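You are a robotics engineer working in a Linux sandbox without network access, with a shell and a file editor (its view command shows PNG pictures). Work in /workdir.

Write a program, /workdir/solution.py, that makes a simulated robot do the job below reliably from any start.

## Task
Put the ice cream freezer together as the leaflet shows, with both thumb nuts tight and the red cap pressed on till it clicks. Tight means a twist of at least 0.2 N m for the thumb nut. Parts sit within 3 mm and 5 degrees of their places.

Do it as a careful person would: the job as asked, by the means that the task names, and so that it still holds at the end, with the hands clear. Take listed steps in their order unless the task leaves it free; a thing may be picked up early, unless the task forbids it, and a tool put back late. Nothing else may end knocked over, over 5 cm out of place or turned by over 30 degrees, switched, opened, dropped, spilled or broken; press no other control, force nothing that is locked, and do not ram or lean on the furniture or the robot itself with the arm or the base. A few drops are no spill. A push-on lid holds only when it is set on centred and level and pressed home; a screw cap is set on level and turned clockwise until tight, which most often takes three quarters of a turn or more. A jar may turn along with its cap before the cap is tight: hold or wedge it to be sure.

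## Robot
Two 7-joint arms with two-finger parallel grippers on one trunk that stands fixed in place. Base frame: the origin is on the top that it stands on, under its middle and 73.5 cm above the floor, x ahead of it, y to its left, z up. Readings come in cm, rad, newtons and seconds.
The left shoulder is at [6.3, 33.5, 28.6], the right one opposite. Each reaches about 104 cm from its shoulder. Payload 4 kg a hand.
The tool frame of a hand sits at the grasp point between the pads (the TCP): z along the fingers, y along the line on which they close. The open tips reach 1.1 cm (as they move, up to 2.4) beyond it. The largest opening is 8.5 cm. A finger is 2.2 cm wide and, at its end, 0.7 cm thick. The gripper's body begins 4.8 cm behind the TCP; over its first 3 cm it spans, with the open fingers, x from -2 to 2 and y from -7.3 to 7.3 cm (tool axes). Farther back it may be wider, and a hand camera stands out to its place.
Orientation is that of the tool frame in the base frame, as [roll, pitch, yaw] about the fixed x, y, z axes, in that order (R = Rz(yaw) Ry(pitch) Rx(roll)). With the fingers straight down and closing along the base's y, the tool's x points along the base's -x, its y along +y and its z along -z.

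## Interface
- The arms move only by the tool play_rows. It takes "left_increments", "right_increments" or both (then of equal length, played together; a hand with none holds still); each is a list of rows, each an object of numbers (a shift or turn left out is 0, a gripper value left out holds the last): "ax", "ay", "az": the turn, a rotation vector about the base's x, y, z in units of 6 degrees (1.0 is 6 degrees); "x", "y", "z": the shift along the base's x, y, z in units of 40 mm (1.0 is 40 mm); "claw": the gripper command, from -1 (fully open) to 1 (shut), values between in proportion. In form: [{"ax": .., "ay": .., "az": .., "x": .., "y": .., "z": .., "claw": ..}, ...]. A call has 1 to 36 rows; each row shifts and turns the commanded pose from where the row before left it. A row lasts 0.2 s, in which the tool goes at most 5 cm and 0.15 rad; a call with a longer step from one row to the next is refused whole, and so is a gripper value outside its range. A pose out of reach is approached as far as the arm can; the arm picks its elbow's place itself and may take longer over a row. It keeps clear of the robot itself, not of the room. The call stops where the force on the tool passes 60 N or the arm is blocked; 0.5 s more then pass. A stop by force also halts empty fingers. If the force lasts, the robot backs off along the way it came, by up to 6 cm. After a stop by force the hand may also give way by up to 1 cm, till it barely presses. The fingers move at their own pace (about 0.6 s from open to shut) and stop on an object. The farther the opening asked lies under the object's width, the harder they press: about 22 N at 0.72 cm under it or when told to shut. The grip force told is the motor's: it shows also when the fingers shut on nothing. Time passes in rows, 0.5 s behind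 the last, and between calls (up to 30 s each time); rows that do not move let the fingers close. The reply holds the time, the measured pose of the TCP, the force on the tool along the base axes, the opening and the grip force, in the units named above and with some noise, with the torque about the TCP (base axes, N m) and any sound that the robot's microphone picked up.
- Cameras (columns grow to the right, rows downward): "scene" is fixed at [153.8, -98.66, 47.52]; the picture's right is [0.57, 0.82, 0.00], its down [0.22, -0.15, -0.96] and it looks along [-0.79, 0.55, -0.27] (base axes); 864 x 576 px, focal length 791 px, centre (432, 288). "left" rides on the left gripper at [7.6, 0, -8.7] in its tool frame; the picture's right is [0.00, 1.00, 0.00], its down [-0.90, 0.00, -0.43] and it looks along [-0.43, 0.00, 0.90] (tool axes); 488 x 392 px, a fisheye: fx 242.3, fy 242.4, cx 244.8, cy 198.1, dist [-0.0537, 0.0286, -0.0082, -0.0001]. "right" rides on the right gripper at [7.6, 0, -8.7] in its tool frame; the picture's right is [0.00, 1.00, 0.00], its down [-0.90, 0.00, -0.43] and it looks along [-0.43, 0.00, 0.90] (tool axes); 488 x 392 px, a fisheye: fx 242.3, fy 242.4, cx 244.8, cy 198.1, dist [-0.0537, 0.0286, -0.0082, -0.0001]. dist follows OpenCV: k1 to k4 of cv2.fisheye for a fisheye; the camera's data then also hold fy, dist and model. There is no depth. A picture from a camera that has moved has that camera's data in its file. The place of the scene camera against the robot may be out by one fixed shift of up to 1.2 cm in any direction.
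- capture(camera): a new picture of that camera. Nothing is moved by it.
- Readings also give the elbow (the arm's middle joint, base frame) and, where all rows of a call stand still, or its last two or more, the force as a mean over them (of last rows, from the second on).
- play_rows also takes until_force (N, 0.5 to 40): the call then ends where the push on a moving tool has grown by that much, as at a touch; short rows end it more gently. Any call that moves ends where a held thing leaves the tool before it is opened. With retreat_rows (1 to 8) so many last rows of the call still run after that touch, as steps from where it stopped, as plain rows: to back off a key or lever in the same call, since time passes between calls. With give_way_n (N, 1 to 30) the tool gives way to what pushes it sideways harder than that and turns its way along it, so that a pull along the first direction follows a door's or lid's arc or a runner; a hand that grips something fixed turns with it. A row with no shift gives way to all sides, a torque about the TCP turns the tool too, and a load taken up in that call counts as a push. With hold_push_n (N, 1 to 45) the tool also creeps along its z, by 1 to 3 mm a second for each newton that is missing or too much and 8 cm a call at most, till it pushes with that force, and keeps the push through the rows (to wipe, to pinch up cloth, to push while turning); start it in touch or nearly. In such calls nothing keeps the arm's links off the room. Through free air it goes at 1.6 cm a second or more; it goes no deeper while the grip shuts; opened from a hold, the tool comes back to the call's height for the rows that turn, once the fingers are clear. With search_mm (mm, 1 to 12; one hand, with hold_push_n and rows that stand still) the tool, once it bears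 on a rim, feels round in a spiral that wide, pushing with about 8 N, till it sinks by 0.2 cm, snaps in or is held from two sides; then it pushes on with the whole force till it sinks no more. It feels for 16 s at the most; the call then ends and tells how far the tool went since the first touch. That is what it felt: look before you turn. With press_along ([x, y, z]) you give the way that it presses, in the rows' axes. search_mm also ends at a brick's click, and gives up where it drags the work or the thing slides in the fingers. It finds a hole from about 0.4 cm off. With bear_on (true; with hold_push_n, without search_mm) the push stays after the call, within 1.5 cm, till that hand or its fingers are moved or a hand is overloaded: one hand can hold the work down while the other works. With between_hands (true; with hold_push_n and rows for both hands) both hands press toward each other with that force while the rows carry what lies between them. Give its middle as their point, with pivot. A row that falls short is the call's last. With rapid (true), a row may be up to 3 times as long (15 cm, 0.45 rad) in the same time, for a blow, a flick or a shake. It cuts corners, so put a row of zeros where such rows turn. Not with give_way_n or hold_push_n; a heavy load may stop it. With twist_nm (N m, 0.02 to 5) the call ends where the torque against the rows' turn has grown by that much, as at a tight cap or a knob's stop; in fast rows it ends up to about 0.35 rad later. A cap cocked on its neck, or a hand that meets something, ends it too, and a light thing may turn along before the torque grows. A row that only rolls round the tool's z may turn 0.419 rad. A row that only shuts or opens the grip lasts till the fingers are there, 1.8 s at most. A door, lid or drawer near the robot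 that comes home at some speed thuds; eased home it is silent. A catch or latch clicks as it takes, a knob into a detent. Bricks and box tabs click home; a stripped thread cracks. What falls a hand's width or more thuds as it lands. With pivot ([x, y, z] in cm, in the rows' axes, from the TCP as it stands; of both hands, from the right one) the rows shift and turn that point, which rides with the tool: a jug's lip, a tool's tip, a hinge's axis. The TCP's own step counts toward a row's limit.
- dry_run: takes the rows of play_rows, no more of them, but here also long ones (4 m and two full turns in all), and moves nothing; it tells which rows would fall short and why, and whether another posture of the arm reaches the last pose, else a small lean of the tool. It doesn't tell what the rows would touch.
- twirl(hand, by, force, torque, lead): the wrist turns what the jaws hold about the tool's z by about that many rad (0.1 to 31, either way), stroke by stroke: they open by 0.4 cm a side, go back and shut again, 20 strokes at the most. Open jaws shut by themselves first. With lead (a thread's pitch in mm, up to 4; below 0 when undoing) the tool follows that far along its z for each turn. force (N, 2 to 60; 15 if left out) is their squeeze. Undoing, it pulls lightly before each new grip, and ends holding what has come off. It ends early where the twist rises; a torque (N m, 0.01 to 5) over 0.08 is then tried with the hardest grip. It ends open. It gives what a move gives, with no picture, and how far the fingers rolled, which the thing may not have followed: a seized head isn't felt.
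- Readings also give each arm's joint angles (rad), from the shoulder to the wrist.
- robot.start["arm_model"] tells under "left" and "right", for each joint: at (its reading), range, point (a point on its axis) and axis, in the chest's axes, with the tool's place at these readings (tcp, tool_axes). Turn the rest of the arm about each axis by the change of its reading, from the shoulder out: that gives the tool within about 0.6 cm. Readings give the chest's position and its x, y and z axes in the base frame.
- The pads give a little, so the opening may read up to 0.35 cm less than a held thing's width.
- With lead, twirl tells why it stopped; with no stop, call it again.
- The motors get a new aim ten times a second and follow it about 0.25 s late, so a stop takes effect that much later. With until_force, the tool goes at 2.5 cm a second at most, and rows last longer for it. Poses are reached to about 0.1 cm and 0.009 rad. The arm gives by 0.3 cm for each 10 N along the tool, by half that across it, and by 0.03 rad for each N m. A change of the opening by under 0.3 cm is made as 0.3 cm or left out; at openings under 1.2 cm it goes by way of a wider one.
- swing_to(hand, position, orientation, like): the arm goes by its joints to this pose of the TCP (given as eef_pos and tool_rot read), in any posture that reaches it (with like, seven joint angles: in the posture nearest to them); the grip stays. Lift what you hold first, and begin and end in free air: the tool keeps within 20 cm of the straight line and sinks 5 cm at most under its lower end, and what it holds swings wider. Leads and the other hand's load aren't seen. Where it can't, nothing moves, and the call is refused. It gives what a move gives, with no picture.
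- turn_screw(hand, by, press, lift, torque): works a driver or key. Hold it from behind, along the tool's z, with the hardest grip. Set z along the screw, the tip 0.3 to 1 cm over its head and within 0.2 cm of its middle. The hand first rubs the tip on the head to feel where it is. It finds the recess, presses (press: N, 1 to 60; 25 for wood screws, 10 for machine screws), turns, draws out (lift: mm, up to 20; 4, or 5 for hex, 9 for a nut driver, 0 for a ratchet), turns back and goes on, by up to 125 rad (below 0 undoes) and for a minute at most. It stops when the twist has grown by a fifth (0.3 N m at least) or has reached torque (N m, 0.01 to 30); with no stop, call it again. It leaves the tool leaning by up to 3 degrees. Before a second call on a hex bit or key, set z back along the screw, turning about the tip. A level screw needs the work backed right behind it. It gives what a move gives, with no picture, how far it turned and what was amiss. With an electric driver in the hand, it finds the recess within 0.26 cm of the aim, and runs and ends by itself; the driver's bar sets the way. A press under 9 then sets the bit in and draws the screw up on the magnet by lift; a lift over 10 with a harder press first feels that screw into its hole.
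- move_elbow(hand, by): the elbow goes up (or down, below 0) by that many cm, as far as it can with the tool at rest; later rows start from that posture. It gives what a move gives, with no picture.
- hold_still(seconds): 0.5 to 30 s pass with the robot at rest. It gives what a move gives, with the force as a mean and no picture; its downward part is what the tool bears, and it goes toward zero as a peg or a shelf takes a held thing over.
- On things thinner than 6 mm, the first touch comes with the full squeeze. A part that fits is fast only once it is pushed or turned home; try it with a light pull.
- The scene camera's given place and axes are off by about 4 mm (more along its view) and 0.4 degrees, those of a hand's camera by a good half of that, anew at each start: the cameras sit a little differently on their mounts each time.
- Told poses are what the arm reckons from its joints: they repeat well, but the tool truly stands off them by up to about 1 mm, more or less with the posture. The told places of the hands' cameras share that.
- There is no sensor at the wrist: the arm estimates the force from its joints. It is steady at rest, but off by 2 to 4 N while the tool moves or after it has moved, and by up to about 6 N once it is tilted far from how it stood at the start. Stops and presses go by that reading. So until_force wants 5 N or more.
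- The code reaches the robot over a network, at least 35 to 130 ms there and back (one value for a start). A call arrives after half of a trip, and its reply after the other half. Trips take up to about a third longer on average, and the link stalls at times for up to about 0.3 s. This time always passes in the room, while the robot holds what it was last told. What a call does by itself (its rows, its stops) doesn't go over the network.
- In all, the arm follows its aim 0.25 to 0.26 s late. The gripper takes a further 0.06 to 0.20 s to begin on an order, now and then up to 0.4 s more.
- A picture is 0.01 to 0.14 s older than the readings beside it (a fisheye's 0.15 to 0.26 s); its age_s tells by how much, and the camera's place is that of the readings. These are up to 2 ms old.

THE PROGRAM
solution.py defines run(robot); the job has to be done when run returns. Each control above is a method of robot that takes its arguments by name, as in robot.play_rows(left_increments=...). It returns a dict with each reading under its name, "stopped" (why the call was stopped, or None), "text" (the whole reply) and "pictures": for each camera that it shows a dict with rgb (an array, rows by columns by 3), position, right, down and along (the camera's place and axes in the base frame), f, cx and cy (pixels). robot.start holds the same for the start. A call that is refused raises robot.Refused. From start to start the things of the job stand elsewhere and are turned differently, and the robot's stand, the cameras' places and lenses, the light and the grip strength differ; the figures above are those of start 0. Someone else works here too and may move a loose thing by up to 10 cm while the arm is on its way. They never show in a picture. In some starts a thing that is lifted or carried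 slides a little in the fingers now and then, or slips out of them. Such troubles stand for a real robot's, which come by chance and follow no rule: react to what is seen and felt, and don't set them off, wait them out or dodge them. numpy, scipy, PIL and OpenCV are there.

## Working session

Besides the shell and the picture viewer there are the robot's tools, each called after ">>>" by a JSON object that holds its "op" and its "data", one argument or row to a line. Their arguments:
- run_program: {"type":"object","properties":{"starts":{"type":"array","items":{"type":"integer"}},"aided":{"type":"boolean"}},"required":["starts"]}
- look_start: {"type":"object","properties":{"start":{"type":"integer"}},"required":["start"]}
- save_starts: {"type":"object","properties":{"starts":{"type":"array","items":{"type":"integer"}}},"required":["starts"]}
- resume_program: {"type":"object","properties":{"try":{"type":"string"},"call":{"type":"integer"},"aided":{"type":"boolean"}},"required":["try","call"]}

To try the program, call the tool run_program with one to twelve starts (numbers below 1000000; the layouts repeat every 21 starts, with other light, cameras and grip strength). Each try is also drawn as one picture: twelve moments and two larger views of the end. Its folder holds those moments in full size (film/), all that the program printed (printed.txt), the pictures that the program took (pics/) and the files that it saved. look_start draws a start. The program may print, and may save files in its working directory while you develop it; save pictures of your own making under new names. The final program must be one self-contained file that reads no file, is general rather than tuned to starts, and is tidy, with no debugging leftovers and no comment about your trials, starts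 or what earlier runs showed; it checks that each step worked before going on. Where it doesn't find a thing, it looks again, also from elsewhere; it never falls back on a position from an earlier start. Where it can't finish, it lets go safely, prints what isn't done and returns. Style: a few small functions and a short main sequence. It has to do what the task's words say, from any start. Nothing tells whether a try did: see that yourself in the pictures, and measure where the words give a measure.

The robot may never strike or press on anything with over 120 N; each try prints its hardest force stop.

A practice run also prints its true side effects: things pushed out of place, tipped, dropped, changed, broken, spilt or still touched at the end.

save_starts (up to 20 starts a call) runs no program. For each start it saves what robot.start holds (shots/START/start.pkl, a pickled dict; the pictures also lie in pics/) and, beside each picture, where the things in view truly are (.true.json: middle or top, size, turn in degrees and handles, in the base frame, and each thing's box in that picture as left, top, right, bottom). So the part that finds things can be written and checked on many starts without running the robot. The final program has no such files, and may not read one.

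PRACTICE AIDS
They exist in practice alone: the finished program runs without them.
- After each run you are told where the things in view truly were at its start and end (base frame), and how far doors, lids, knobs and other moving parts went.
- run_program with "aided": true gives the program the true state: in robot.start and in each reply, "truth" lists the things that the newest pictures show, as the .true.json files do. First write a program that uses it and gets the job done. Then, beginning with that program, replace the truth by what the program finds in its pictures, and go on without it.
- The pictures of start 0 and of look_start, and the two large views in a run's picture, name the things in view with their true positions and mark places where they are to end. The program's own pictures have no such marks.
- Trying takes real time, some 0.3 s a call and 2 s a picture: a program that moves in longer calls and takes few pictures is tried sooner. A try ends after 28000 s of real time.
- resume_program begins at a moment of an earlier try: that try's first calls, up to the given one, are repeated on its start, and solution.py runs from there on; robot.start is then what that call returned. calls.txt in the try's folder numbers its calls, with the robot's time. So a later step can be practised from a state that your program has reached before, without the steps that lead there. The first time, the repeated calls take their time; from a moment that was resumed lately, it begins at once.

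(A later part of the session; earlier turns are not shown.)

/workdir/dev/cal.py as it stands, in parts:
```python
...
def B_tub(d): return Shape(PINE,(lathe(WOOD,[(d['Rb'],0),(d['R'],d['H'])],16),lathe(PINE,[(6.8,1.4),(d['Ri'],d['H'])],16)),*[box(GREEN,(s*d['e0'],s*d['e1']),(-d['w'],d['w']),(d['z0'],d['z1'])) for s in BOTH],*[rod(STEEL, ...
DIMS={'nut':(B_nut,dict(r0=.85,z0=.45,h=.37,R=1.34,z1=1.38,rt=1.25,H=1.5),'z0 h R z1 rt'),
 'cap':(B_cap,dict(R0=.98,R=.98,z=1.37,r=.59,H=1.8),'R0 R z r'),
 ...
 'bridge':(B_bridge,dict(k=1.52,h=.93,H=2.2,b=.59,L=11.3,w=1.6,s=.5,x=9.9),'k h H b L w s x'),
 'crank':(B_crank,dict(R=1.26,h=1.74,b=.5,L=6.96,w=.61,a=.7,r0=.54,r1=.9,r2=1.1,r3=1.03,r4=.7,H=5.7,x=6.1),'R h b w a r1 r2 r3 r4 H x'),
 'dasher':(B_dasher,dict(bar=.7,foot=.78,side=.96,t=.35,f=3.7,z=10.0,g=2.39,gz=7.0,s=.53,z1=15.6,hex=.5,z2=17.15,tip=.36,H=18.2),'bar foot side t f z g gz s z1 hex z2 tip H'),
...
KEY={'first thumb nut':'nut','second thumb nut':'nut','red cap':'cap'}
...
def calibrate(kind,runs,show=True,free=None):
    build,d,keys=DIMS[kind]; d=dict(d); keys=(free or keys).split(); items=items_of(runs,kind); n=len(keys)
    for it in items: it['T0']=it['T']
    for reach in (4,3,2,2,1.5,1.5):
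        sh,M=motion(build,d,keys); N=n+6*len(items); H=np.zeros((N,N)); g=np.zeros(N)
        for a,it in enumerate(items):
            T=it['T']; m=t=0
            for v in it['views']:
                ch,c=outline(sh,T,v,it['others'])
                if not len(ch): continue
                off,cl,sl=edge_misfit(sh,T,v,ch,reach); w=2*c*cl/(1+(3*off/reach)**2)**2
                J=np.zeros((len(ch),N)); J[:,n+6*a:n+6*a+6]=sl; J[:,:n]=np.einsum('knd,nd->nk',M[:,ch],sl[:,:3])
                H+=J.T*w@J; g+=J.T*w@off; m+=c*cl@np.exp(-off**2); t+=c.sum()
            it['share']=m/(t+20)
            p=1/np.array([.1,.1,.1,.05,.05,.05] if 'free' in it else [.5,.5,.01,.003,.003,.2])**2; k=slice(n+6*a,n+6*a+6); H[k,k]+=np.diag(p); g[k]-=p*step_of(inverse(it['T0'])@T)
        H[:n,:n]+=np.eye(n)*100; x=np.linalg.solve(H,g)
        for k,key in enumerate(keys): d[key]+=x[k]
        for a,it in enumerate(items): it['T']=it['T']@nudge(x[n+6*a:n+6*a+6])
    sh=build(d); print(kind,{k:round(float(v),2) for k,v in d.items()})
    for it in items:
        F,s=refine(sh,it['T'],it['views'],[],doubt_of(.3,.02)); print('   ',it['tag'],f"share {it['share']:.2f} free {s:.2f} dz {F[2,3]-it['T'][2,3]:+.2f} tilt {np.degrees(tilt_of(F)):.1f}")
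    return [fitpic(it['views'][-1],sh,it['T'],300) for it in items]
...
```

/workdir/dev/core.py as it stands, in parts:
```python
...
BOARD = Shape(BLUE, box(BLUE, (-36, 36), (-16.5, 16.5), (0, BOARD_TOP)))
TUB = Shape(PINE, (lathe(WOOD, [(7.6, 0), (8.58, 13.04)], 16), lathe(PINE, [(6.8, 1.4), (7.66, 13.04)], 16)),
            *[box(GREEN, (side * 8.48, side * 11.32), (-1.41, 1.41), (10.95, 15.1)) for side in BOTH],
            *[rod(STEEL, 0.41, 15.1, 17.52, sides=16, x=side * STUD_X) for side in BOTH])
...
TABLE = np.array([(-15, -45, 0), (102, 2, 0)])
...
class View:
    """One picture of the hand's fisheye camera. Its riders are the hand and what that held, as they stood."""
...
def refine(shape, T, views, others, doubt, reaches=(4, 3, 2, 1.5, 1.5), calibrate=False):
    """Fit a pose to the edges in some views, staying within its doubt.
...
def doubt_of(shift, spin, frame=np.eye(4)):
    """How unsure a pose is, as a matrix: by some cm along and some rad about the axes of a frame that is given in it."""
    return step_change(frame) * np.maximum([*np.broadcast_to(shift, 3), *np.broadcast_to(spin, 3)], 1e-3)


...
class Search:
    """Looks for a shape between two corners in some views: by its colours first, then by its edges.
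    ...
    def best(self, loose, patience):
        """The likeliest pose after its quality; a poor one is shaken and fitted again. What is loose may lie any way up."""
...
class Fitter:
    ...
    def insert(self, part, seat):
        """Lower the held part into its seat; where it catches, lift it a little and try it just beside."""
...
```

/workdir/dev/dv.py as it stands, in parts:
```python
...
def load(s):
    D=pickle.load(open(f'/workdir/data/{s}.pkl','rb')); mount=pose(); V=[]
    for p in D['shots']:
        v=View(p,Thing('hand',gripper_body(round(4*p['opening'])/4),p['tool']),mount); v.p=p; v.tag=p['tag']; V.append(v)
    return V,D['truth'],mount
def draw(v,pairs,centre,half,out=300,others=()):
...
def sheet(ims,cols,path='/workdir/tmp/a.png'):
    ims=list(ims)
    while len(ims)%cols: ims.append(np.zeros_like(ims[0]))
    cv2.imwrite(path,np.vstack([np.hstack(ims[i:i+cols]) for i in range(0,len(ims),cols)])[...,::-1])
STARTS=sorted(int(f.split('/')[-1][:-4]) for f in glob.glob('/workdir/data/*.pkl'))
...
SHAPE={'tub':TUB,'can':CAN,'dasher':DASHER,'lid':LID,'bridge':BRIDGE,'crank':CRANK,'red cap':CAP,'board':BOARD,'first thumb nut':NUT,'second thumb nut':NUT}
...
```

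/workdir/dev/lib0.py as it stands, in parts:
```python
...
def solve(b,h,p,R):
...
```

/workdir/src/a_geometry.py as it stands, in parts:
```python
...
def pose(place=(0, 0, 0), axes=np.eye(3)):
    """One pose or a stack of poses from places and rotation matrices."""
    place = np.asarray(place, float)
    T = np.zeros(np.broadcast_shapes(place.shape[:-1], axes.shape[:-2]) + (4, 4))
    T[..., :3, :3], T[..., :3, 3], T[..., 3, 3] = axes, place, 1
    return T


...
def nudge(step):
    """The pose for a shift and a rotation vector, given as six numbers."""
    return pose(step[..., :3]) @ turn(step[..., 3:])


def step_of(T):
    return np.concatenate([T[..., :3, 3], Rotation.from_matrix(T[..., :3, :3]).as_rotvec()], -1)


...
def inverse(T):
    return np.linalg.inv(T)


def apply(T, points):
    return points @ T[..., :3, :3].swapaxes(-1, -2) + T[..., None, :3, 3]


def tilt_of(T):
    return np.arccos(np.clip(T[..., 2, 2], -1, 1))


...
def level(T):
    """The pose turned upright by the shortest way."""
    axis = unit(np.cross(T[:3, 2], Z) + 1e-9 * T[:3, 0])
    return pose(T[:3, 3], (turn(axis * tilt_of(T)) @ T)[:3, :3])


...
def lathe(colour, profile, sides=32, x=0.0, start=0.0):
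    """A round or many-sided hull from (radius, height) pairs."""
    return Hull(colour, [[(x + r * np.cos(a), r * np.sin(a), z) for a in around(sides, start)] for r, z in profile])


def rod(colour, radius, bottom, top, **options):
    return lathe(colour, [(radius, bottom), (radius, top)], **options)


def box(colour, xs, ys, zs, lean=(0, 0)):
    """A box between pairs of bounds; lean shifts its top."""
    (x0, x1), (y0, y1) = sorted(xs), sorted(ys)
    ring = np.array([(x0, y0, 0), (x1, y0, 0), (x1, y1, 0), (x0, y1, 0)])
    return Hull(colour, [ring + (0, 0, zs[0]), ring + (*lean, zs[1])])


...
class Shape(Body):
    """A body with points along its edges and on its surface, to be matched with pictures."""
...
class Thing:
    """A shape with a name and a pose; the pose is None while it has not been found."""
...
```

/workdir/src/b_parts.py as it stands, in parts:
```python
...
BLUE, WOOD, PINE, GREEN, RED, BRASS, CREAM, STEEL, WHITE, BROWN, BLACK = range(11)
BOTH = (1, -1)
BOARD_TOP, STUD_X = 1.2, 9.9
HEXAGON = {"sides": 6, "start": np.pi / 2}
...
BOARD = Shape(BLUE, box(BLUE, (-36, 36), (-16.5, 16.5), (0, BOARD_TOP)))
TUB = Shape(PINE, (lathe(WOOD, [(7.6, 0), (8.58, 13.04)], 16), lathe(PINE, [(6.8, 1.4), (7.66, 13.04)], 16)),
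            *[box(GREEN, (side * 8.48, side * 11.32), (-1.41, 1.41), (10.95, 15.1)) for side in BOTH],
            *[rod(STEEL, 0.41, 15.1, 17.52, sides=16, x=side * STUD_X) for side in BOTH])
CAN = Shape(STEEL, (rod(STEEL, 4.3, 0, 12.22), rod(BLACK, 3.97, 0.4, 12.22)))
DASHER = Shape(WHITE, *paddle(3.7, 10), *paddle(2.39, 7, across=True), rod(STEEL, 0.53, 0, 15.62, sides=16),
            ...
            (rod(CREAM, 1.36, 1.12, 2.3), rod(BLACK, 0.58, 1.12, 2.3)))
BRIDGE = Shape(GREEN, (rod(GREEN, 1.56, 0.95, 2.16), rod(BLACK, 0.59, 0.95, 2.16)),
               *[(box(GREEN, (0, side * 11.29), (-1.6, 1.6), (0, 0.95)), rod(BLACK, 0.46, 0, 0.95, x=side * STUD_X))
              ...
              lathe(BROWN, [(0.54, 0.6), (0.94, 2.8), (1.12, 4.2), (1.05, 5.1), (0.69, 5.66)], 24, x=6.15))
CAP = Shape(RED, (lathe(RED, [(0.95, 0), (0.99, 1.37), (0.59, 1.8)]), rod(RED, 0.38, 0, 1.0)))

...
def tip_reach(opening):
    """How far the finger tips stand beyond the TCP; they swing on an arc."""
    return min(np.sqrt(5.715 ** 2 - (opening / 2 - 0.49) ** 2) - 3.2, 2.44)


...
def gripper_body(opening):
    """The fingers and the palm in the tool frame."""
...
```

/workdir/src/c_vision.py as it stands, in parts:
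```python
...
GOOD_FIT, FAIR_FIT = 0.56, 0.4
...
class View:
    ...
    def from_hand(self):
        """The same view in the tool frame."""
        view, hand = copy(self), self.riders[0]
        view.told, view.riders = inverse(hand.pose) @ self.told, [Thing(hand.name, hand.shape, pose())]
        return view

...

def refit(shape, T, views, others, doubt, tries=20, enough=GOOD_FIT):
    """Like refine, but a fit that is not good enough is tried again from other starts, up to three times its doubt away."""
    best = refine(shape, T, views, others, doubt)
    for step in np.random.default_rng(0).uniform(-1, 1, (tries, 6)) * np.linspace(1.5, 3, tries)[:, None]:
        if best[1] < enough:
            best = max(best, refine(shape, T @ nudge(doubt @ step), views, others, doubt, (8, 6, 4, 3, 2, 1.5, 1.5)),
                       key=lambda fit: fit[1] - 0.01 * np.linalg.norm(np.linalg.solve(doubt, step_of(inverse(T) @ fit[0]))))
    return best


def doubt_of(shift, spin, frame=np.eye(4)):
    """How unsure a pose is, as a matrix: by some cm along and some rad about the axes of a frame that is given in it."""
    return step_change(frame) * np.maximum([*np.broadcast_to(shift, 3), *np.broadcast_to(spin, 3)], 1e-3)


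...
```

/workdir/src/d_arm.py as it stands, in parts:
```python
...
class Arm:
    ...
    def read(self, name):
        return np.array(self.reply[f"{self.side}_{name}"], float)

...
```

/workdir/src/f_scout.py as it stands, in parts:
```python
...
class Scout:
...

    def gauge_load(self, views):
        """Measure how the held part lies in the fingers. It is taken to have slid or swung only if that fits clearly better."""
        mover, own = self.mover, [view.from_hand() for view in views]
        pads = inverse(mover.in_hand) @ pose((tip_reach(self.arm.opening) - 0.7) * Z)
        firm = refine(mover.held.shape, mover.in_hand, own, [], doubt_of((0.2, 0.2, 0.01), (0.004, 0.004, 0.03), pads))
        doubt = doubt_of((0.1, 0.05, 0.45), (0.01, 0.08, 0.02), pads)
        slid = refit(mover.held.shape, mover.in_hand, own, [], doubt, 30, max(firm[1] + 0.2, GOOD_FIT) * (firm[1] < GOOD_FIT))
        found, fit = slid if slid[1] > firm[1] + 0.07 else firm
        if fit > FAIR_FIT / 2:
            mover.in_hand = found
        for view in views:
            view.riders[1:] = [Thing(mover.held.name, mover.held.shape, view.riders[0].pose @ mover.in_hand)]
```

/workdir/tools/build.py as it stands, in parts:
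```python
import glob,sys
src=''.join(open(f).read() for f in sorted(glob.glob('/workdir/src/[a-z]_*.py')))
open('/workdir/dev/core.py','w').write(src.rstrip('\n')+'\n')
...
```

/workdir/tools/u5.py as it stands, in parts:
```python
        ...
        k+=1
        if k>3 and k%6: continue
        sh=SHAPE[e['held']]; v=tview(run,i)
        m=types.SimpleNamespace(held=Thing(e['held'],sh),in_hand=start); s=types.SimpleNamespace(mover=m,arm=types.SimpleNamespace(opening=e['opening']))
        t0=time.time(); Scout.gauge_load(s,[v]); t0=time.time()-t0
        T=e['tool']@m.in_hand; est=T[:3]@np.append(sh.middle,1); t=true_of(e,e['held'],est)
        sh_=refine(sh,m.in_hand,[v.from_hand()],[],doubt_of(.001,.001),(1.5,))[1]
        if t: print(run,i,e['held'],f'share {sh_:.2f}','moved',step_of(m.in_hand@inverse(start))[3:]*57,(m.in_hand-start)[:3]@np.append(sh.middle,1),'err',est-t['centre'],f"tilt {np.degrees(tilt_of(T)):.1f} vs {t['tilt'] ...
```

```bash
cd /workdir && python - <<'E'
s=open('dev/dv.py').read()
s=s.replace("v=View(p,Thing('hand',gripper_body(round(4*p['opening'])/4),p['tool']),mount)","v=View(p,[Thing('hand',gripper_body(round(4*p['opening'])/4),p['tool'])],mount)")
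open('dev/dv.py','w').write(s)
E
cat > tools/u6.py <<'E'
import sys; sys.path.insert(0,'/workdir/dev')
from dv import *
for s in map(int,sys.argv[1:]):
    V,truth,mount=load(s); things=[t for t in map(from_truth,truth) if t]
    tub=[t for t in things if t.shape is TUB][0]; board=[t for t in things if t.shape is BOARD][0]
    vs=[v for v in V if v.tag=='survey' or v.tag.startswith('pine')]
    tub.pose,q=refine(TUB,tub.pose,vs,[],doubt_of(X+Y,0.1*Z),(8,6,4,3,2,2,1.5,1.5),calibrate=True); out=dict(mount=mount.copy(),items=[])
    out['items'].append(('tub',[k for k,v in enumerate(V) if v.tag.startswith('pine')],tub.pose,q))
    for t in things:
        if t.shape in (TUB,BOARD): continue
        ks=[k for k,v in enumerate(V) if v.tag==t.name]
        if len(ks)>3: ks=ks[:3] if t is [u for u in things if u.name==t.name][0] else ks[3:]
        if not ks: continue
        lo,hi=np.clip([t.centre-8,t.centre+8],*TABLE)
        q,T=Search(t.shape,lo,hi+min(2+1.1*t.shape.radius,14)*Z,[V[k] for k in ks],[u for u in things if u is not t and u is not board and u.shape is TUB],board).best(True,40)
        name=[n for n in SHAPE if SHAPE[n] is t.shape][0]; out['items'].append((name,ks,T,q))
        print(s,name,f'q {q:.2f}',T[:3]@np.append(t.shape.middle,1)-t.centre,f'tilt {np.degrees(tilt_of(T)):.1f}',[u['tilt'] for u in truth if u['name']==t.name],flush=True)
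    pickle.dump(out,open(f'/workdir/tmp/fit{s}.pkl','wb'))
E
export OMP_NUM_THREADS=1; (python tools/u6.py 0 1 2 3 4 > tmp/o1 2>&1 & python tools/u6.py 6 7 8 18 19 20 > tmp/o2 2>&1; wait); cat tmp/o1 tmp/o2 | awk '{q=0; for(i=1;i<=NF;i++) if($i=="q") q=$(i+1); if (q<0.62) print}'
```

```text
1 dasher q 0.53 [0.08 0.03 0.16] tilt 98.5 [100]
2 can q 0.59 [-0.01 -0.04 -0.02] tilt 0.3 [0]
2 dasher q 0.54 [0.09 0.16 0.16] tilt 98.9 [100]
2 lid q 0.60 [0.01 0.08 0.05] tilt 0.6 [0]
2 first thumb nut q 0.57 [-0.03 -0.02  0.03] tilt 21.7 [25, 0]
2 red cap q 0.57 [-0.08 -0.11 -0.13] tilt 1.0 [0]
3 dasher q 0.59 [ 0.11 -0.1   0.01] tilt 100.4 [100]
3 first thumb nut q 0.54 [-0.03 -0.12  0.03] tilt 26.6 [27, 0]
6 can q 0.60 [0.02 0.08 0.03] tilt 0.2 [0]
6 crank q 0.56 [0.02 0.07 0.01] tilt 84.4 [84]
8 can q 0.61 [-0.05 -0.07  0.02] tilt 0.4 [0]
20 dasher q 0.16 [ 3.05 -2.2   5.14] tilt 65.2 [100]
```

```bash
cd /workdir && python - <<'E'
s=open('dev/cal.py').read()
s=s.replace("""    items=[]
    for run in runs:""","""    items=[]
    for st in STARTS:
        F=pickle.load(open(f'/workdir/tmp/fit{st}.pkl','rb')); V,_,mount=load(st); mount[:]=F['mount']
        for name,ks,T,q in F['items']:
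            if KEY.get(name,name)==kind and q>0.45:
                it=dict(views=[V[k] for k in ks],T=T,tag=f'd{st}',others=[])
                if tilt_of(T)>0.1: it['free']=1
                else: it['T']=level(T); it['T'][2,3]=1.2 if T[2,3]>0.6 else 0
                items.append(it)
    for run in runs:""")
s=s.replace("""    for it in items:
        F,s=refine(sh,it['T'],it['views'],[],doubt_of(.3,.02)); print('   ',it['tag'],f"share {it['share']:.2f} free {s:.2f} dz {F[2,3]-it['T'][2,3]:+.2f} tilt {np.degrees(tilt_of(F)):.1f}")
""","""    for it in items:
        F,s=refine(sh,it['T'],it['views'],[],doubt_of(.3,.02)); print('H' if 'held' in it['tag'] else '',f"{it['share']:.2f}{F[2,3]-it['T'][2,3]:+.2f}",end=' ')
    print(); calibrate.last=sh,items
""")
s=s.replace("dict(r0=.85,z0=.45,h=.37,R=1.34,z1=1.38,rt=1.25,H=1.5),'z0 h R z1 rt')","dict(r0=.85,z0=.5,h=.39,R=1.4,z1=1.44,rt=1.32,H=1.5),'r0 z0 h R z1 rt')").replace("'R h b w a r1 r2 r3 r4 H x'","'R h b L w a r0 r1 r2 r3 r4 H x'")
open('dev/cal.py','w').write(s)
E
cd dev; export OMP_NUM_THREADS=1; (python cal.py '030*' nut cap can lid tub > ../tmp/o1 2>&1 & python cal.py '030*' bridge crank dasher > ../tmp/o2 2>&1; wait); cat ../tmp/o1 ../tmp/o2
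python - <<'E'
from cal import *
calibrate('crank',['030_start7']); sh,its=calibrate.last; ims=[]
for it in [i for i in its if 'free' in i][:3]+its[-1:]:
    for v in it['views'][:2]:
        c=apply(it['T'],sh.middle[None])[0]; ims.append(np.uint8(255*(draw(v,[(sh,it['T'])],c,5.5*242/np.linalg.norm(c-v.eye),460)/255)**0.7))
sheet(ims,4)
E
```

```text
nut {'r0': 0.82, 'z0': 0.52, 'h': 0.38, 'R': 1.41, 'z1': 1.42, 'rt': 1.39, 'H': 1.5}
 0.76+0.01  0.72+0.01  0.77+0.02  0.73+0.02  0.58-0.01  0.69-0.02  0.64-0.01  0.66+0.01  0.66+0.00  0.73+0.02  0.76+0.00  0.69-0.00  0.79-0.02  0.75-0.03  0.82-0.00  0.80-0.00  0.77+0.03  0.74+0.01  0.71+0.04  0.74-0.02  0.76-0.00  0.66+0.03  0.74-0.01 H 0.61+0.02  0.77-0.02 H 0.59-0.03  0.77+0.00 H 0.70+0.00  0.80-0.01 H 0.69-0.06  0.75-0.02 H 0.68-0.09  0.69-0.01 H 0.57-0.11 
cap {'R0': 0.95, 'R': 0.99, 'z': 1.38, 'r': 0.59, 'H': 1.8}
 0.81+0.03  0.80+0.04  0.75+0.03  0.48-0.12  0.79+0.02  0.77-0.02  0.81+0.01  0.66-0.01  0.74+0.00  0.82+0.00  0.80+0.04  0.83+0.02  0.70+0.01 H 0.53-0.11 
can {'R': 4.3, 'r': 3.98, 'H': 12.25}
 0.73+0.01  0.67+0.01  0.59-0.01  0.63+0.02  0.78+0.02  0.60+0.02  0.63+0.02  0.62+0.01  0.77+0.03  0.75+0.01  0.78+0.00  0.72-0.00 H 0.54+0.01  0.72-0.02 H 0.53-0.04  0.53+0.01 H 0.47-0.01  0.68+0.00 H 0.65-0.04 
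lid {'R': 4.78, 'h': 1.13, 'k': 1.38, 'H': 2.29, 'b': 0.58}
 0.83+0.01  0.80+0.03  0.58+0.04  0.78+0.01  0.87-0.00  0.83+0.00  0.75+0.00  0.82-0.00  0.85-0.03  0.79+0.01  0.80-0.03  0.82+0.00 H 0.83+0.02  0.77+0.00 H 0.82-0.00 
tub {'Rb': 7.61, 'R': 8.61, 'H': 13.03, 'Ri': 7.68, 'e0': 8.48, 'e1': 11.31, 'w': 1.41, 'z0': 10.89, 'z1': 15.13, 'sr': 0.41, 'sz': 17.48, 'x': 9.89}
 0.82-0.00  0.76+0.00  0.72-0.00  0.74+0.00  0.82-0.00  0.76-0.00  0.74+0.01  0.78-0.00  0.83+0.00  0.79+0.01  0.82-0.00  0.77-0.01  0.82-0.00  0.71+0.00  0.80-0.01 
bridge {'k': 1.57, 'h': 1.0, 'H': 2.16, 'b': 0.58, 'L': 11.27, 'w': 1.57, 's': 0.43, 'x': 9.9}
 0.84+0.01  0.84-0.01  0.78+0.01  0.72+0.04  0.76+0.03  0.78+0.03  0.78+0.03  0.73+0.01  0.79+0.04  0.80+0.02  0.78-0.01  0.79-0.00  0.76-0.02 H 0.58-0.01  0.74-0.00 H 0.53+0.02 
crank {'R': 1.26, 'h': 1.58, 'b': 0.52, 'L': 7.12, 'w': 0.64, 'a': 0.62, 'r0': 0.54, 'r1': 0.97, 'r2': 1.16, 'r3': 1.08, 'r4': 0.69, 'H': 5.66, 'x': 6.21}
 0.81+0.00  0.79+0.01  0.65+0.05  0.66+0.03  0.80+0.01  0.65+0.00  0.70+0.04  0.76+0.02  0.82+0.00  0.82-0.01  0.74+0.02  0.70-0.02 H 0.31+0.18 
dasher {'bar': 0.65, 'foot': 0.73, 'side': 0.96, 't': 0.35, 'f': 3.7, 'z': 9.99, 'g': 2.39, 'gz': 6.99, 's': 0.52, 'z1': 15.62, 'hex': 0.51, 'z2': 17.09, 'tip': 0.36, 'H': 18.15}
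 0.70-0.02  0.65+0.01  0.59-0.01  0.63-0.00  0.73+0.01  0.68+0.01  0.64+0.00  0.69+0.00  0.74+0.02  0.70-0.00  0.72-0.03 H 0.61-0.09  0.65+0.01 H 0.49-0.01  0.70-0.01 H 0.63-0.05  0.63+0.01 H 0.60-0.06  0.71+0.01 H 0.68-0.03  0.70-0.00 H 0.67+0.00 
crank {'R': 1.26, 'h': 1.58, 'b': 0.52, 'L': 7.12, 'w': 0.64, 'a': 0.62, 'r0': 0.54, 'r1': 0.97, 'r2': 1.16, 'r3': 1.08, 'r4': 0.69, 'H': 5.66, 'x': 6.21}
 0.81+0.00  0.79+0.01  0.65+0.05  0.66+0.03  0.80+0.01  0.65+0.00  0.70+0.04  0.76+0.02  0.82+0.00  0.82-0.01  0.74+0.02  0.70-0.02 H 0.31+0.18 
```

View /workdir/tmp/a.png

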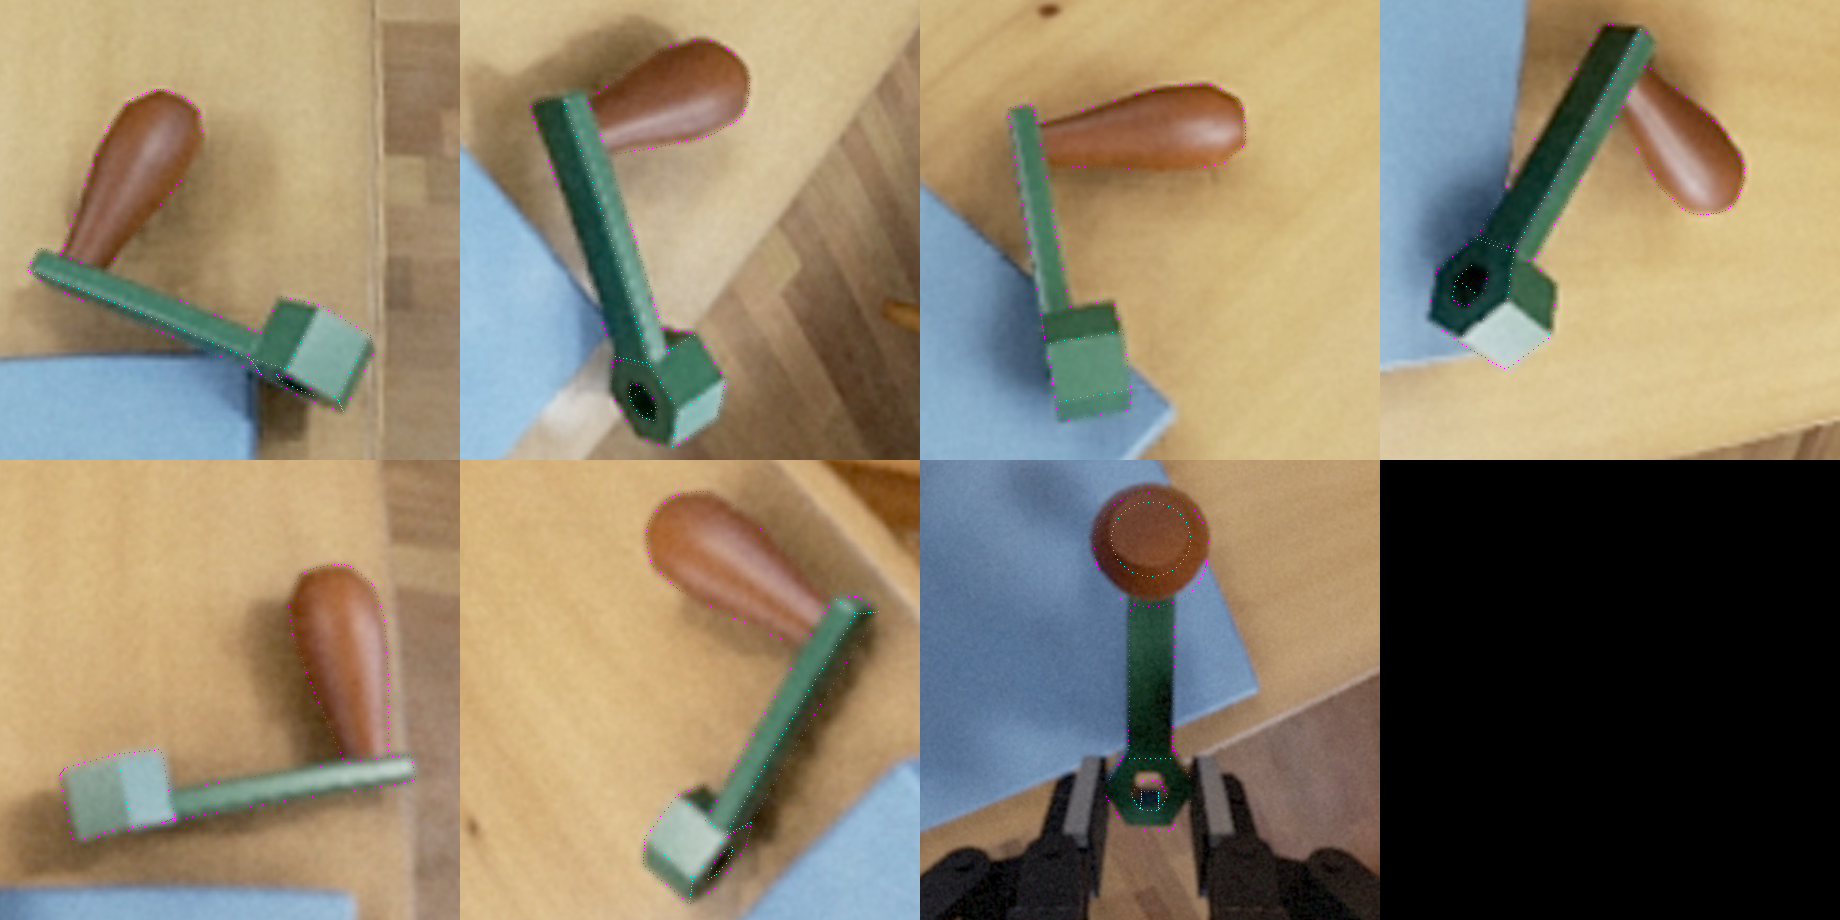

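```bash
cd /workdir && cat > tools/ed.py <<'E'
a,b,c,d,e,f,g,h=['/workdir/src/'+n for n in ('a_geometry.py','b_parts.py','c_vision.py','d_arm.py','e_cell.py','f_scout.py','g_hand.py','h_job.py')]
def sub(path,old,new,count=1):
    s=open(path).read()
    assert old in s,(path,old[:70])
    open(path,'w').write(s.replace(old,new,count))
def between(path,start,end,new):
    s=open(path).read(); i=s.index(start); j=s.index(end,i) if end else len(s)
    open(path,'w').write(s[:i]+new+s[j:])
E
python - <<'E'
import sys; sys.path.insert(0,'tools')
from ed import *
between(b,'BRIDGE = Shape','CAP = Shape','''BRIDGE = Shape(GREEN, (rod(GREEN, 1.57, 1.0, 2.17), rod(BLACK, 0.58, 1.0, 2.17)),
               *[(box(GREEN, (0, side * 11.28), (-1.58, 1.58), (0, 1.0)), rod(BLACK, 0.44, 0, 1.0, x=side * STUD_X))
                 for side in BOTH])
NUT = Shape(BRASS, *[(rod(BRASS, radius, *heights), rod(BLACK, 0.385, *heights))
                     for radius, heights in ((0.82, (0, 0.52)), (1.39, (0.52, 1.47)))])
CRANK = Shape(GREEN, (rod(GREEN, 1.26, 0, 1.6, **HEXAGON), rod(BLACK, 0.52, 0, 1.6, **HEXAGON)),
              box(GREEN, (1.0, 7.1), (-0.64, 0.64), (0, 0.62)),
              lathe(BROWN, [(0.54, 0.62), (0.97, 2.8), (1.16, 4.2), (1.08, 5.1), (0.69, 5.66)], 24, x=6.2))
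''')
sub(b,'x=6.15','x=6.2'); sub(b,'(8.58, 13.04)','(8.6, 13.04)'); sub(b,'(7.66, 13.04)','(7.67, 13.04)')
sub(b,'rod(STEEL, 4.3, 0, 12.22), rod(BLACK, 3.97, 0.4, 12.22)','rod(STEEL, 4.3, 0, 12.24), rod(BLACK, 3.98, 0.4, 12.24)')
between(c,'def refit(','def doubt_of','''def refit(shape, T, views, others, doubt, tries=20, enough=GOOD_FIT):
    """Like refine, but a fit that is not good enough is tried again from other starts, up to three times its doubt away."""
    best = refine(shape, T, views, others, doubt)
    for step in np.random.default_rng(0).uniform(-1, 1, (tries, 6)) * np.linspace(1.5, 3, tries)[:, None]:
        if best[1] < enough:
            best = max(best, refine(shape, T @ nudge(doubt @ step), views, others, doubt, (8, 6, 4, 3, 2, 1.5, 1.5)),
                       key=lambda fit: fit[1] - 0.002 * np.sum(np.linalg.solve(doubt, step_of(inverse(T) @ fit[0])) ** 2))
    return best


''')
between(f,'    def gauge_load',None,'''    def gauge_load(self, views, aside=0.03):
        """Measure how the held part lies in the fingers. It is taken to have swung or slid only if that fits clearly better."""
        mover, own = self.mover, [view.from_hand() for view in views]
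        pads = inverse(mover.in_hand) @ pose((tip_reach(self.arm.opening) - 0.7) * Z)
        firm, swung = doubt_of((aside, 0.05, 0), (0.003, 0.002, 0.04), pads), doubt_of((aside, 0.05, 0), (0.005, 0.08, 0.02), pads)
        slid = doubt_of((0.1, 0.05, 0.45), (0.01, 0.06, 0.02), pads)
        fits = [refit(mover.held.shape, mover.in_hand, own, [], doubt, tries, enough=0.7)
                for doubt, tries in ((firm, 6), (swung, 12), (slid, 30))]
        found, fit = fits[np.argmax([fit - handicap for (_, fit), handicap in zip(fits, (0, 0.04, 0.09))])]
        if fit > FAIR_FIT / 2:
            mover.in_hand = found
        for view in views:
            view.riders[1:] = [Thing(mover.held.name, mover.held.shape, view.riders[0].pose @ mover.in_hand)]


''')
E
python tools/build.py; python - <<'E'
s=open('/workdir/tools/u5.py').read()
s=s.replace("if k>3 and k%6: continue\n","if k>3 and k%3: continue\n        if k==1: cur=start\n").replace("in_hand=start)","in_hand=cur)").replace("Scout.gauge_load(s,[v]);","Scout.gauge_load(s,[v],*([0.15] if k==1 else [])); cur=m.in_hand;").replace("if t: print(","if t and (k<3 or abs(est-t['centre']).max()>0.17 or abs(np.degrees(tilt_of(T))-t['tilt'])>2): print(")
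open('/workdir/tools/u5.py','w').write(s)
E
export OMP_NUM_THREADS=1; python tools/u5.py 030_start7 030_start1 > tmp/o1 & python tools/u5.py 030_start13 030_start9 > tmp/o2; wait; cat tmp/o1 tmp/o2 | cut -c5- | sed 's/  */ /g; s/thumb //'
```

```text
1352 lines
start7 16 can share 0.47 moved [ 0.15 -0.04 -3.42] [-0.01 0.07 -0.01] err [-0.05 -0.04 0.07] tilt 0.7 vs 0 0.8s
start7 17 can share 0.69 moved [ 0.16 0.04 -3.4 ] [-0. 0.07 -0.01] err [-0.09 -0.03 0.11] tilt 0.1 vs 1 0.4s
start7 25 dasher share 0.57 moved [ 0.05 0. -0.03] [ 0.08 -0.03 0. ] err [-0.03 -0.03 0.13] tilt 0.5 vs 0 1.5s
start7 26 dasher share 0.57 moved [ 0.05 0.08 -0.17] [ 0.11 -0.04 0. ] err [0.03 0.01 0.16] tilt 0.4 vs 0 1.5s
start7 40 lid share 0.82 moved [ 0.05 -0.03 -2.51] [ 0.1 -0.03 0. ] err [-0.06 -0.1 -0.04] tilt 0.7 vs 0 0.0s
start7 41 lid share 0.75 moved [ 0.02 -0.07 -1.98] [ 0.1 -0.03 0. ] err [-0.05 -0.03 0.04] tilt 0.4 vs 0 0.0s
start7 51 lid share 0.35 moved [-0.79 12.74 -1.78] [ 0.32 0.02 -0.35] err [-0.01 0.04 0.2 ] tilt 3.6 vs 4 1.0s
start7 80 lid share 0.71 moved [ 0.29 0.18 -4.66] [ 0.18 -0.12 -0. ] err [-0.03 -0.08 0.14] tilt 0.9 vs 0 0.1s
start7 81 lid share 0.82 moved [ 0.9 -0.22 -4.45] [ 0.16 -0.12 0.1 ] err [-0.05 -0.04 0.04] tilt 0.4 vs 0 0.4s
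start7 118 bridge share 0.52 moved [-0. 0. -0.03] [ 0.07 -0.04 0. ] err [-0.13 -0.02 0.09] tilt 1.2 vs 0 0.8s
start7 119 bridge share 0.53 moved [ 0. 0.01 -0. ] [ 0.1 -0.03 -0. ] err [-0.08 0.01 0.03] tilt 0.8 vs 1 0.8s
start7 135 first nut share 0.71 moved [ 0.01 0. -0.08] [ 0.12 -0.05 0. ] err [-0.02 -0.09 0.02] tilt 1.5 vs 0 0.0s
start7 136 first nut share 0.58 moved [ 0.02 -0.01 -0.18] [ 0.12 -0.06 -0. ] err [-0.08 -0.06 -0.03] tilt 1.6 vs 2 0.6s
start7 156 second nut share 0.60 moved [ 0. -0.01 0.05] [ 0.14 -0.02 -0. ] err [ 0. -0.05 0.04] tilt 1.7 vs 1 0.6s
start7 157 second nut share 0.60 moved [ 0. -0.02 0.05] [ 0.15 -0.01 0. ] err [ 0.03 -0.04 0.01] tilt 1.7 vs 3 0.7s
start7 170 second nut share 0.47 moved [-0.62 13.18 6.9 ] [0.45 0.01 0.28] err [ 0.12 -0.04 0.17] tilt 3.0 vs 1 0.6s
start7 182 crank share 0.56 moved [-0.28 1.68 0.72] [ 0.22 -0.04 -0.23] err [-0.06 -0.11 0.15] tilt 1.6 vs 0 0.9s
start7 183 crank share 0.45 moved [-0.24 1.7 0.45] [ 0.21 -0.05 -0.23] err [-0.06 -0.12 0.17] tilt 6.9 vs 5 0.9s
start7 184 crank share 0.43 moved [-0.2 1.71 0.42] [ 0.22 -0.05 -0.23] err [-0.06 -0.12 0.17] tilt 6.9 vs 5 0.9s
start7 193 red cap share 0.53 moved [ 0.24 0.02 -2.7 ] [ 0.14 0.04 -0. ] err [-0.03 -0.05 0. ] tilt 1.1 vs 0 0.6s
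start7 194 red cap share 0.48 moved [ 0.26 0.03 -2.68] [ 0.16 0.03 -0. ] err [-0.08 -0.08 0.02] tilt 0.6 vs 1 0.5s
start1 16 can share 0.73 moved [-0.26 -0.17 1.47] [0.03 0.17 0.02] err [-0.02 -0.02 0.04] tilt 0.6 vs 0 0.3s
start13 16 can share 0.53 moved [-0.01 -0.06 -1.35] [-0.09 0.08 0. ] err [ 0.01 -0.15 -0.02] tilt 0.1 vs 0 0.7s
start13 17 can share 0.79 moved [-0.16 -0.06 -1.06] [-0.09 0.09 0.01] err [ 0.01 -0.02 -0.01] tilt 0.3 vs 1 0.0s
start13 25 dasher share 0.62 moved [ 0.22 -0.01 -0.24] [ 0.02 -0.07 0. ] err [ 0.01 -0.13 -0.02] tilt 0.3 vs 0 1.4s
start13 26 dasher share 0.62 moved [0.25 0.05 4.15] [ 0. -0.08 -0. ] err [-0.02 -0.03 -0.06] tilt 0.2 vs 0 1.4s
start13 31 dasher share 0.27 moved [-0.38 0.1 -0.02] [ 0.16 -0.05 -0. ] err [ 0.25 -0.05 1.49] tilt 0.4 vs 0 1.3s
start13 48 dasher share 0.56 moved [-0.24 0.17 0.09] [ 0.13 -0.09 0.01] err [-0.02 -0.09 0.11] tilt 99.4 vs 101 0.9s
start13 53 dasher share 0.63 moved [0.16 0.1 0.65] [ 0.02 -0.05 -0. ] err [-0.03 -0.16 -0. ] tilt 0.4 vs 0 1.4s
start13 54 dasher share 0.60 moved [0.09 0.22 5.26] [ 0.06 -0.05 -0. ] err [-0.04 -0.04 0.06] tilt 0.9 vs 1 1.4s
start13 62 lid share 0.84 moved [-0.01 0.04 0.03] [-0.1 -0.08 -0. ] err [-0.06 -0.13 -0.02] tilt 0.2 vs 0 0.0s
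start13 63 lid share 0.77 moved [-0.03 -0.05 0.72] [-0.11 -0.09 0. ] err [ 0.05 -0.03 0.05] tilt 0.2 vs 0 0.0s
start13 83 bridge share 0.59 moved [-0.01 -0.02 0.06] [ 0.07 -0.04 -0. ] err [ 0.01 -0.02 0.03] tilt 0.2 vs 0 0.7s
start13 84 bridge share 0.74 moved [-0.56 1.38 0.22] [ 0.2 -0.08 0.61] err [ 0.01 -0.04 0. ] tilt 1.7 vs 1 0.3s
start13 94 first nut share 0.60 moved [ 0.26 -3.32 -0.95] [-0.03 -0.06 0. ] err [-0.03 -0.07 0.04] tilt 2.0 vs 3 0.6s
start13 95 first nut share 0.70 moved [ 0.26 -3.33 -0.99] [-0.04 -0.07 0. ] err [ 0.03 -0.09 -0. ] tilt 0.7 vs 0 0.1s
start13 136 first nut share 0.58 moved [ 0.16 -6.17 1.05] [-0.08 -0.01 -0. ] err [ 0.02 -0.07 0.03] tilt 1.6 vs 0 0.6s
start13 137 first nut share 0.69 moved [ 0.19 -6.17 1.27] [-0.08 -0.01 -0. ] err [-0. -0.12 -0. ] tilt 4.1 vs 4 0.2s
start13 165 first nut share 0.68 moved [ 0.09 -2.26 1.38] [-0.05 -0.01 0.3 ] err [ 0.14 -0.1 0.22] tilt 0.7 vs 2 0.6s
start13 181 first nut share 0.62 moved [-0. -0.01 -0.09] [-0.06 -0.09 -0. ] err [ 0.04 -0.09 0.03] tilt 4.9 vs 1 0.6s
start13 182 first nut share 0.65 moved [-0.01 -0.03 -0.17] [-0.07 -0.08 -0. ] err [-0.02 -0.14 0.01] tilt 2.6 vs 3 0.3s
start13 218 first nut share 0.69 moved [ 0. -0.01 0.13] [-0.12 -0.07 -0. ] err [ 0.04 -0.11 0.04] tilt 1.3 vs 0 0.6s
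start13 219 first nut share 0.70 moved [ 0. -0.03 0.09] [-0.12 -0.07 -0. ] err [-0.01 -0.12 -0.04] tilt 2.0 vs 2 0.0s
start13 226 first nut share 0.65 moved [ 0.29 -2.32 -0.35] [-0.12 -0.07 -0.01] err [ 0.2 -0.04 0.25] tilt 0.2 vs 1 0.6s
start13 229 first nut share 0.60 moved [ 0.3 -2.31 -0.1 ] [-0.08 -0.07 -0.01] err [ 0.24 -0.05 0.36] tilt 0.3 vs 1 0.6s
start13 232 first nut share 0.59 moved [ 0.09 -8.41 -0.74] [-0.25 -0.06 0.34] err [ 0.09 -0.06 0.17] tilt 0.4 vs 1 0.6s
start13 235 first nut share 0.63 moved [ 0.13 -8.41 -0.32] [-0.2 -0.07 0.34] err [ 0.11 -0.1 0.31] tilt 0.6 vs 1 0.6s
start13 241 first nut share 0.64 moved [ 0.41 -28.33 -2.01] [-0.75 -0.06 0.96] err [-0.16 -0.18 -0.14] tilt 11.5 vs 1 0.6s
start9 19 can share 0.63 moved [-0.32 0.01 1.27] [0. 0.02 0.02] err [ 0.09 -0.09 0.12] tilt 0.2 vs 0 0.9s
start9 20 can share 0.75 moved [-0.16 0.04 1.36] [ 0.01 -0. 0.01] err [-0.02 0. 0.2 ] tilt 0.2 vs 1 0.0s
start9 28 dasher share 0.67 moved [ 0.08 0.09 -0.02] [-0.09 -0.05 0. ] err [-0.03 -0. 0.01] tilt 0.2 vs 0 1.6s
start9 33 dasher share 0.68 moved [-0.03 -0.04 -0.02] [ 0.01 -0.04 0. ] err [ 0.02 -0.01 -0.01] tilt 0.1 vs 0 1.5s
start9 34 dasher share 0.63 moved [-0.01 -0.04 0.01] [ 0.02 -0.04 0. ] err [ 0.03 -0.02 0.03] tilt 0.3 vs 0 1.4s
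start9 39 dasher share 0.41 moved [ 0.45 -0.19 0.14] [-0.32 -0.02 -0.96] err [ 0.05 -0.01 0.05] tilt 0.8 vs 0 1.3s
start9 40 dasher share 0.56 moved [ 0.25 -3.72 1.74] [-0.57 -0.03 -1.08] err [-0.1 -0.09 0.08] tilt 31.0 vs 30 1.2s
start9 44 dasher share 0.32 moved [ 0.45 -10.34 -0.52] [-0.9 -0.21 -1.08] err [-0.71 -0.2 -1.96] tilt 50.0 vs 99 1.2s
start9 55 dasher share 0.49 moved [ 0.32 2.74 -0.47] [0.09 0.02 0.19] err [ 0.05 0.15 -0.08] tilt 142.6 vs 145 0.9s
```

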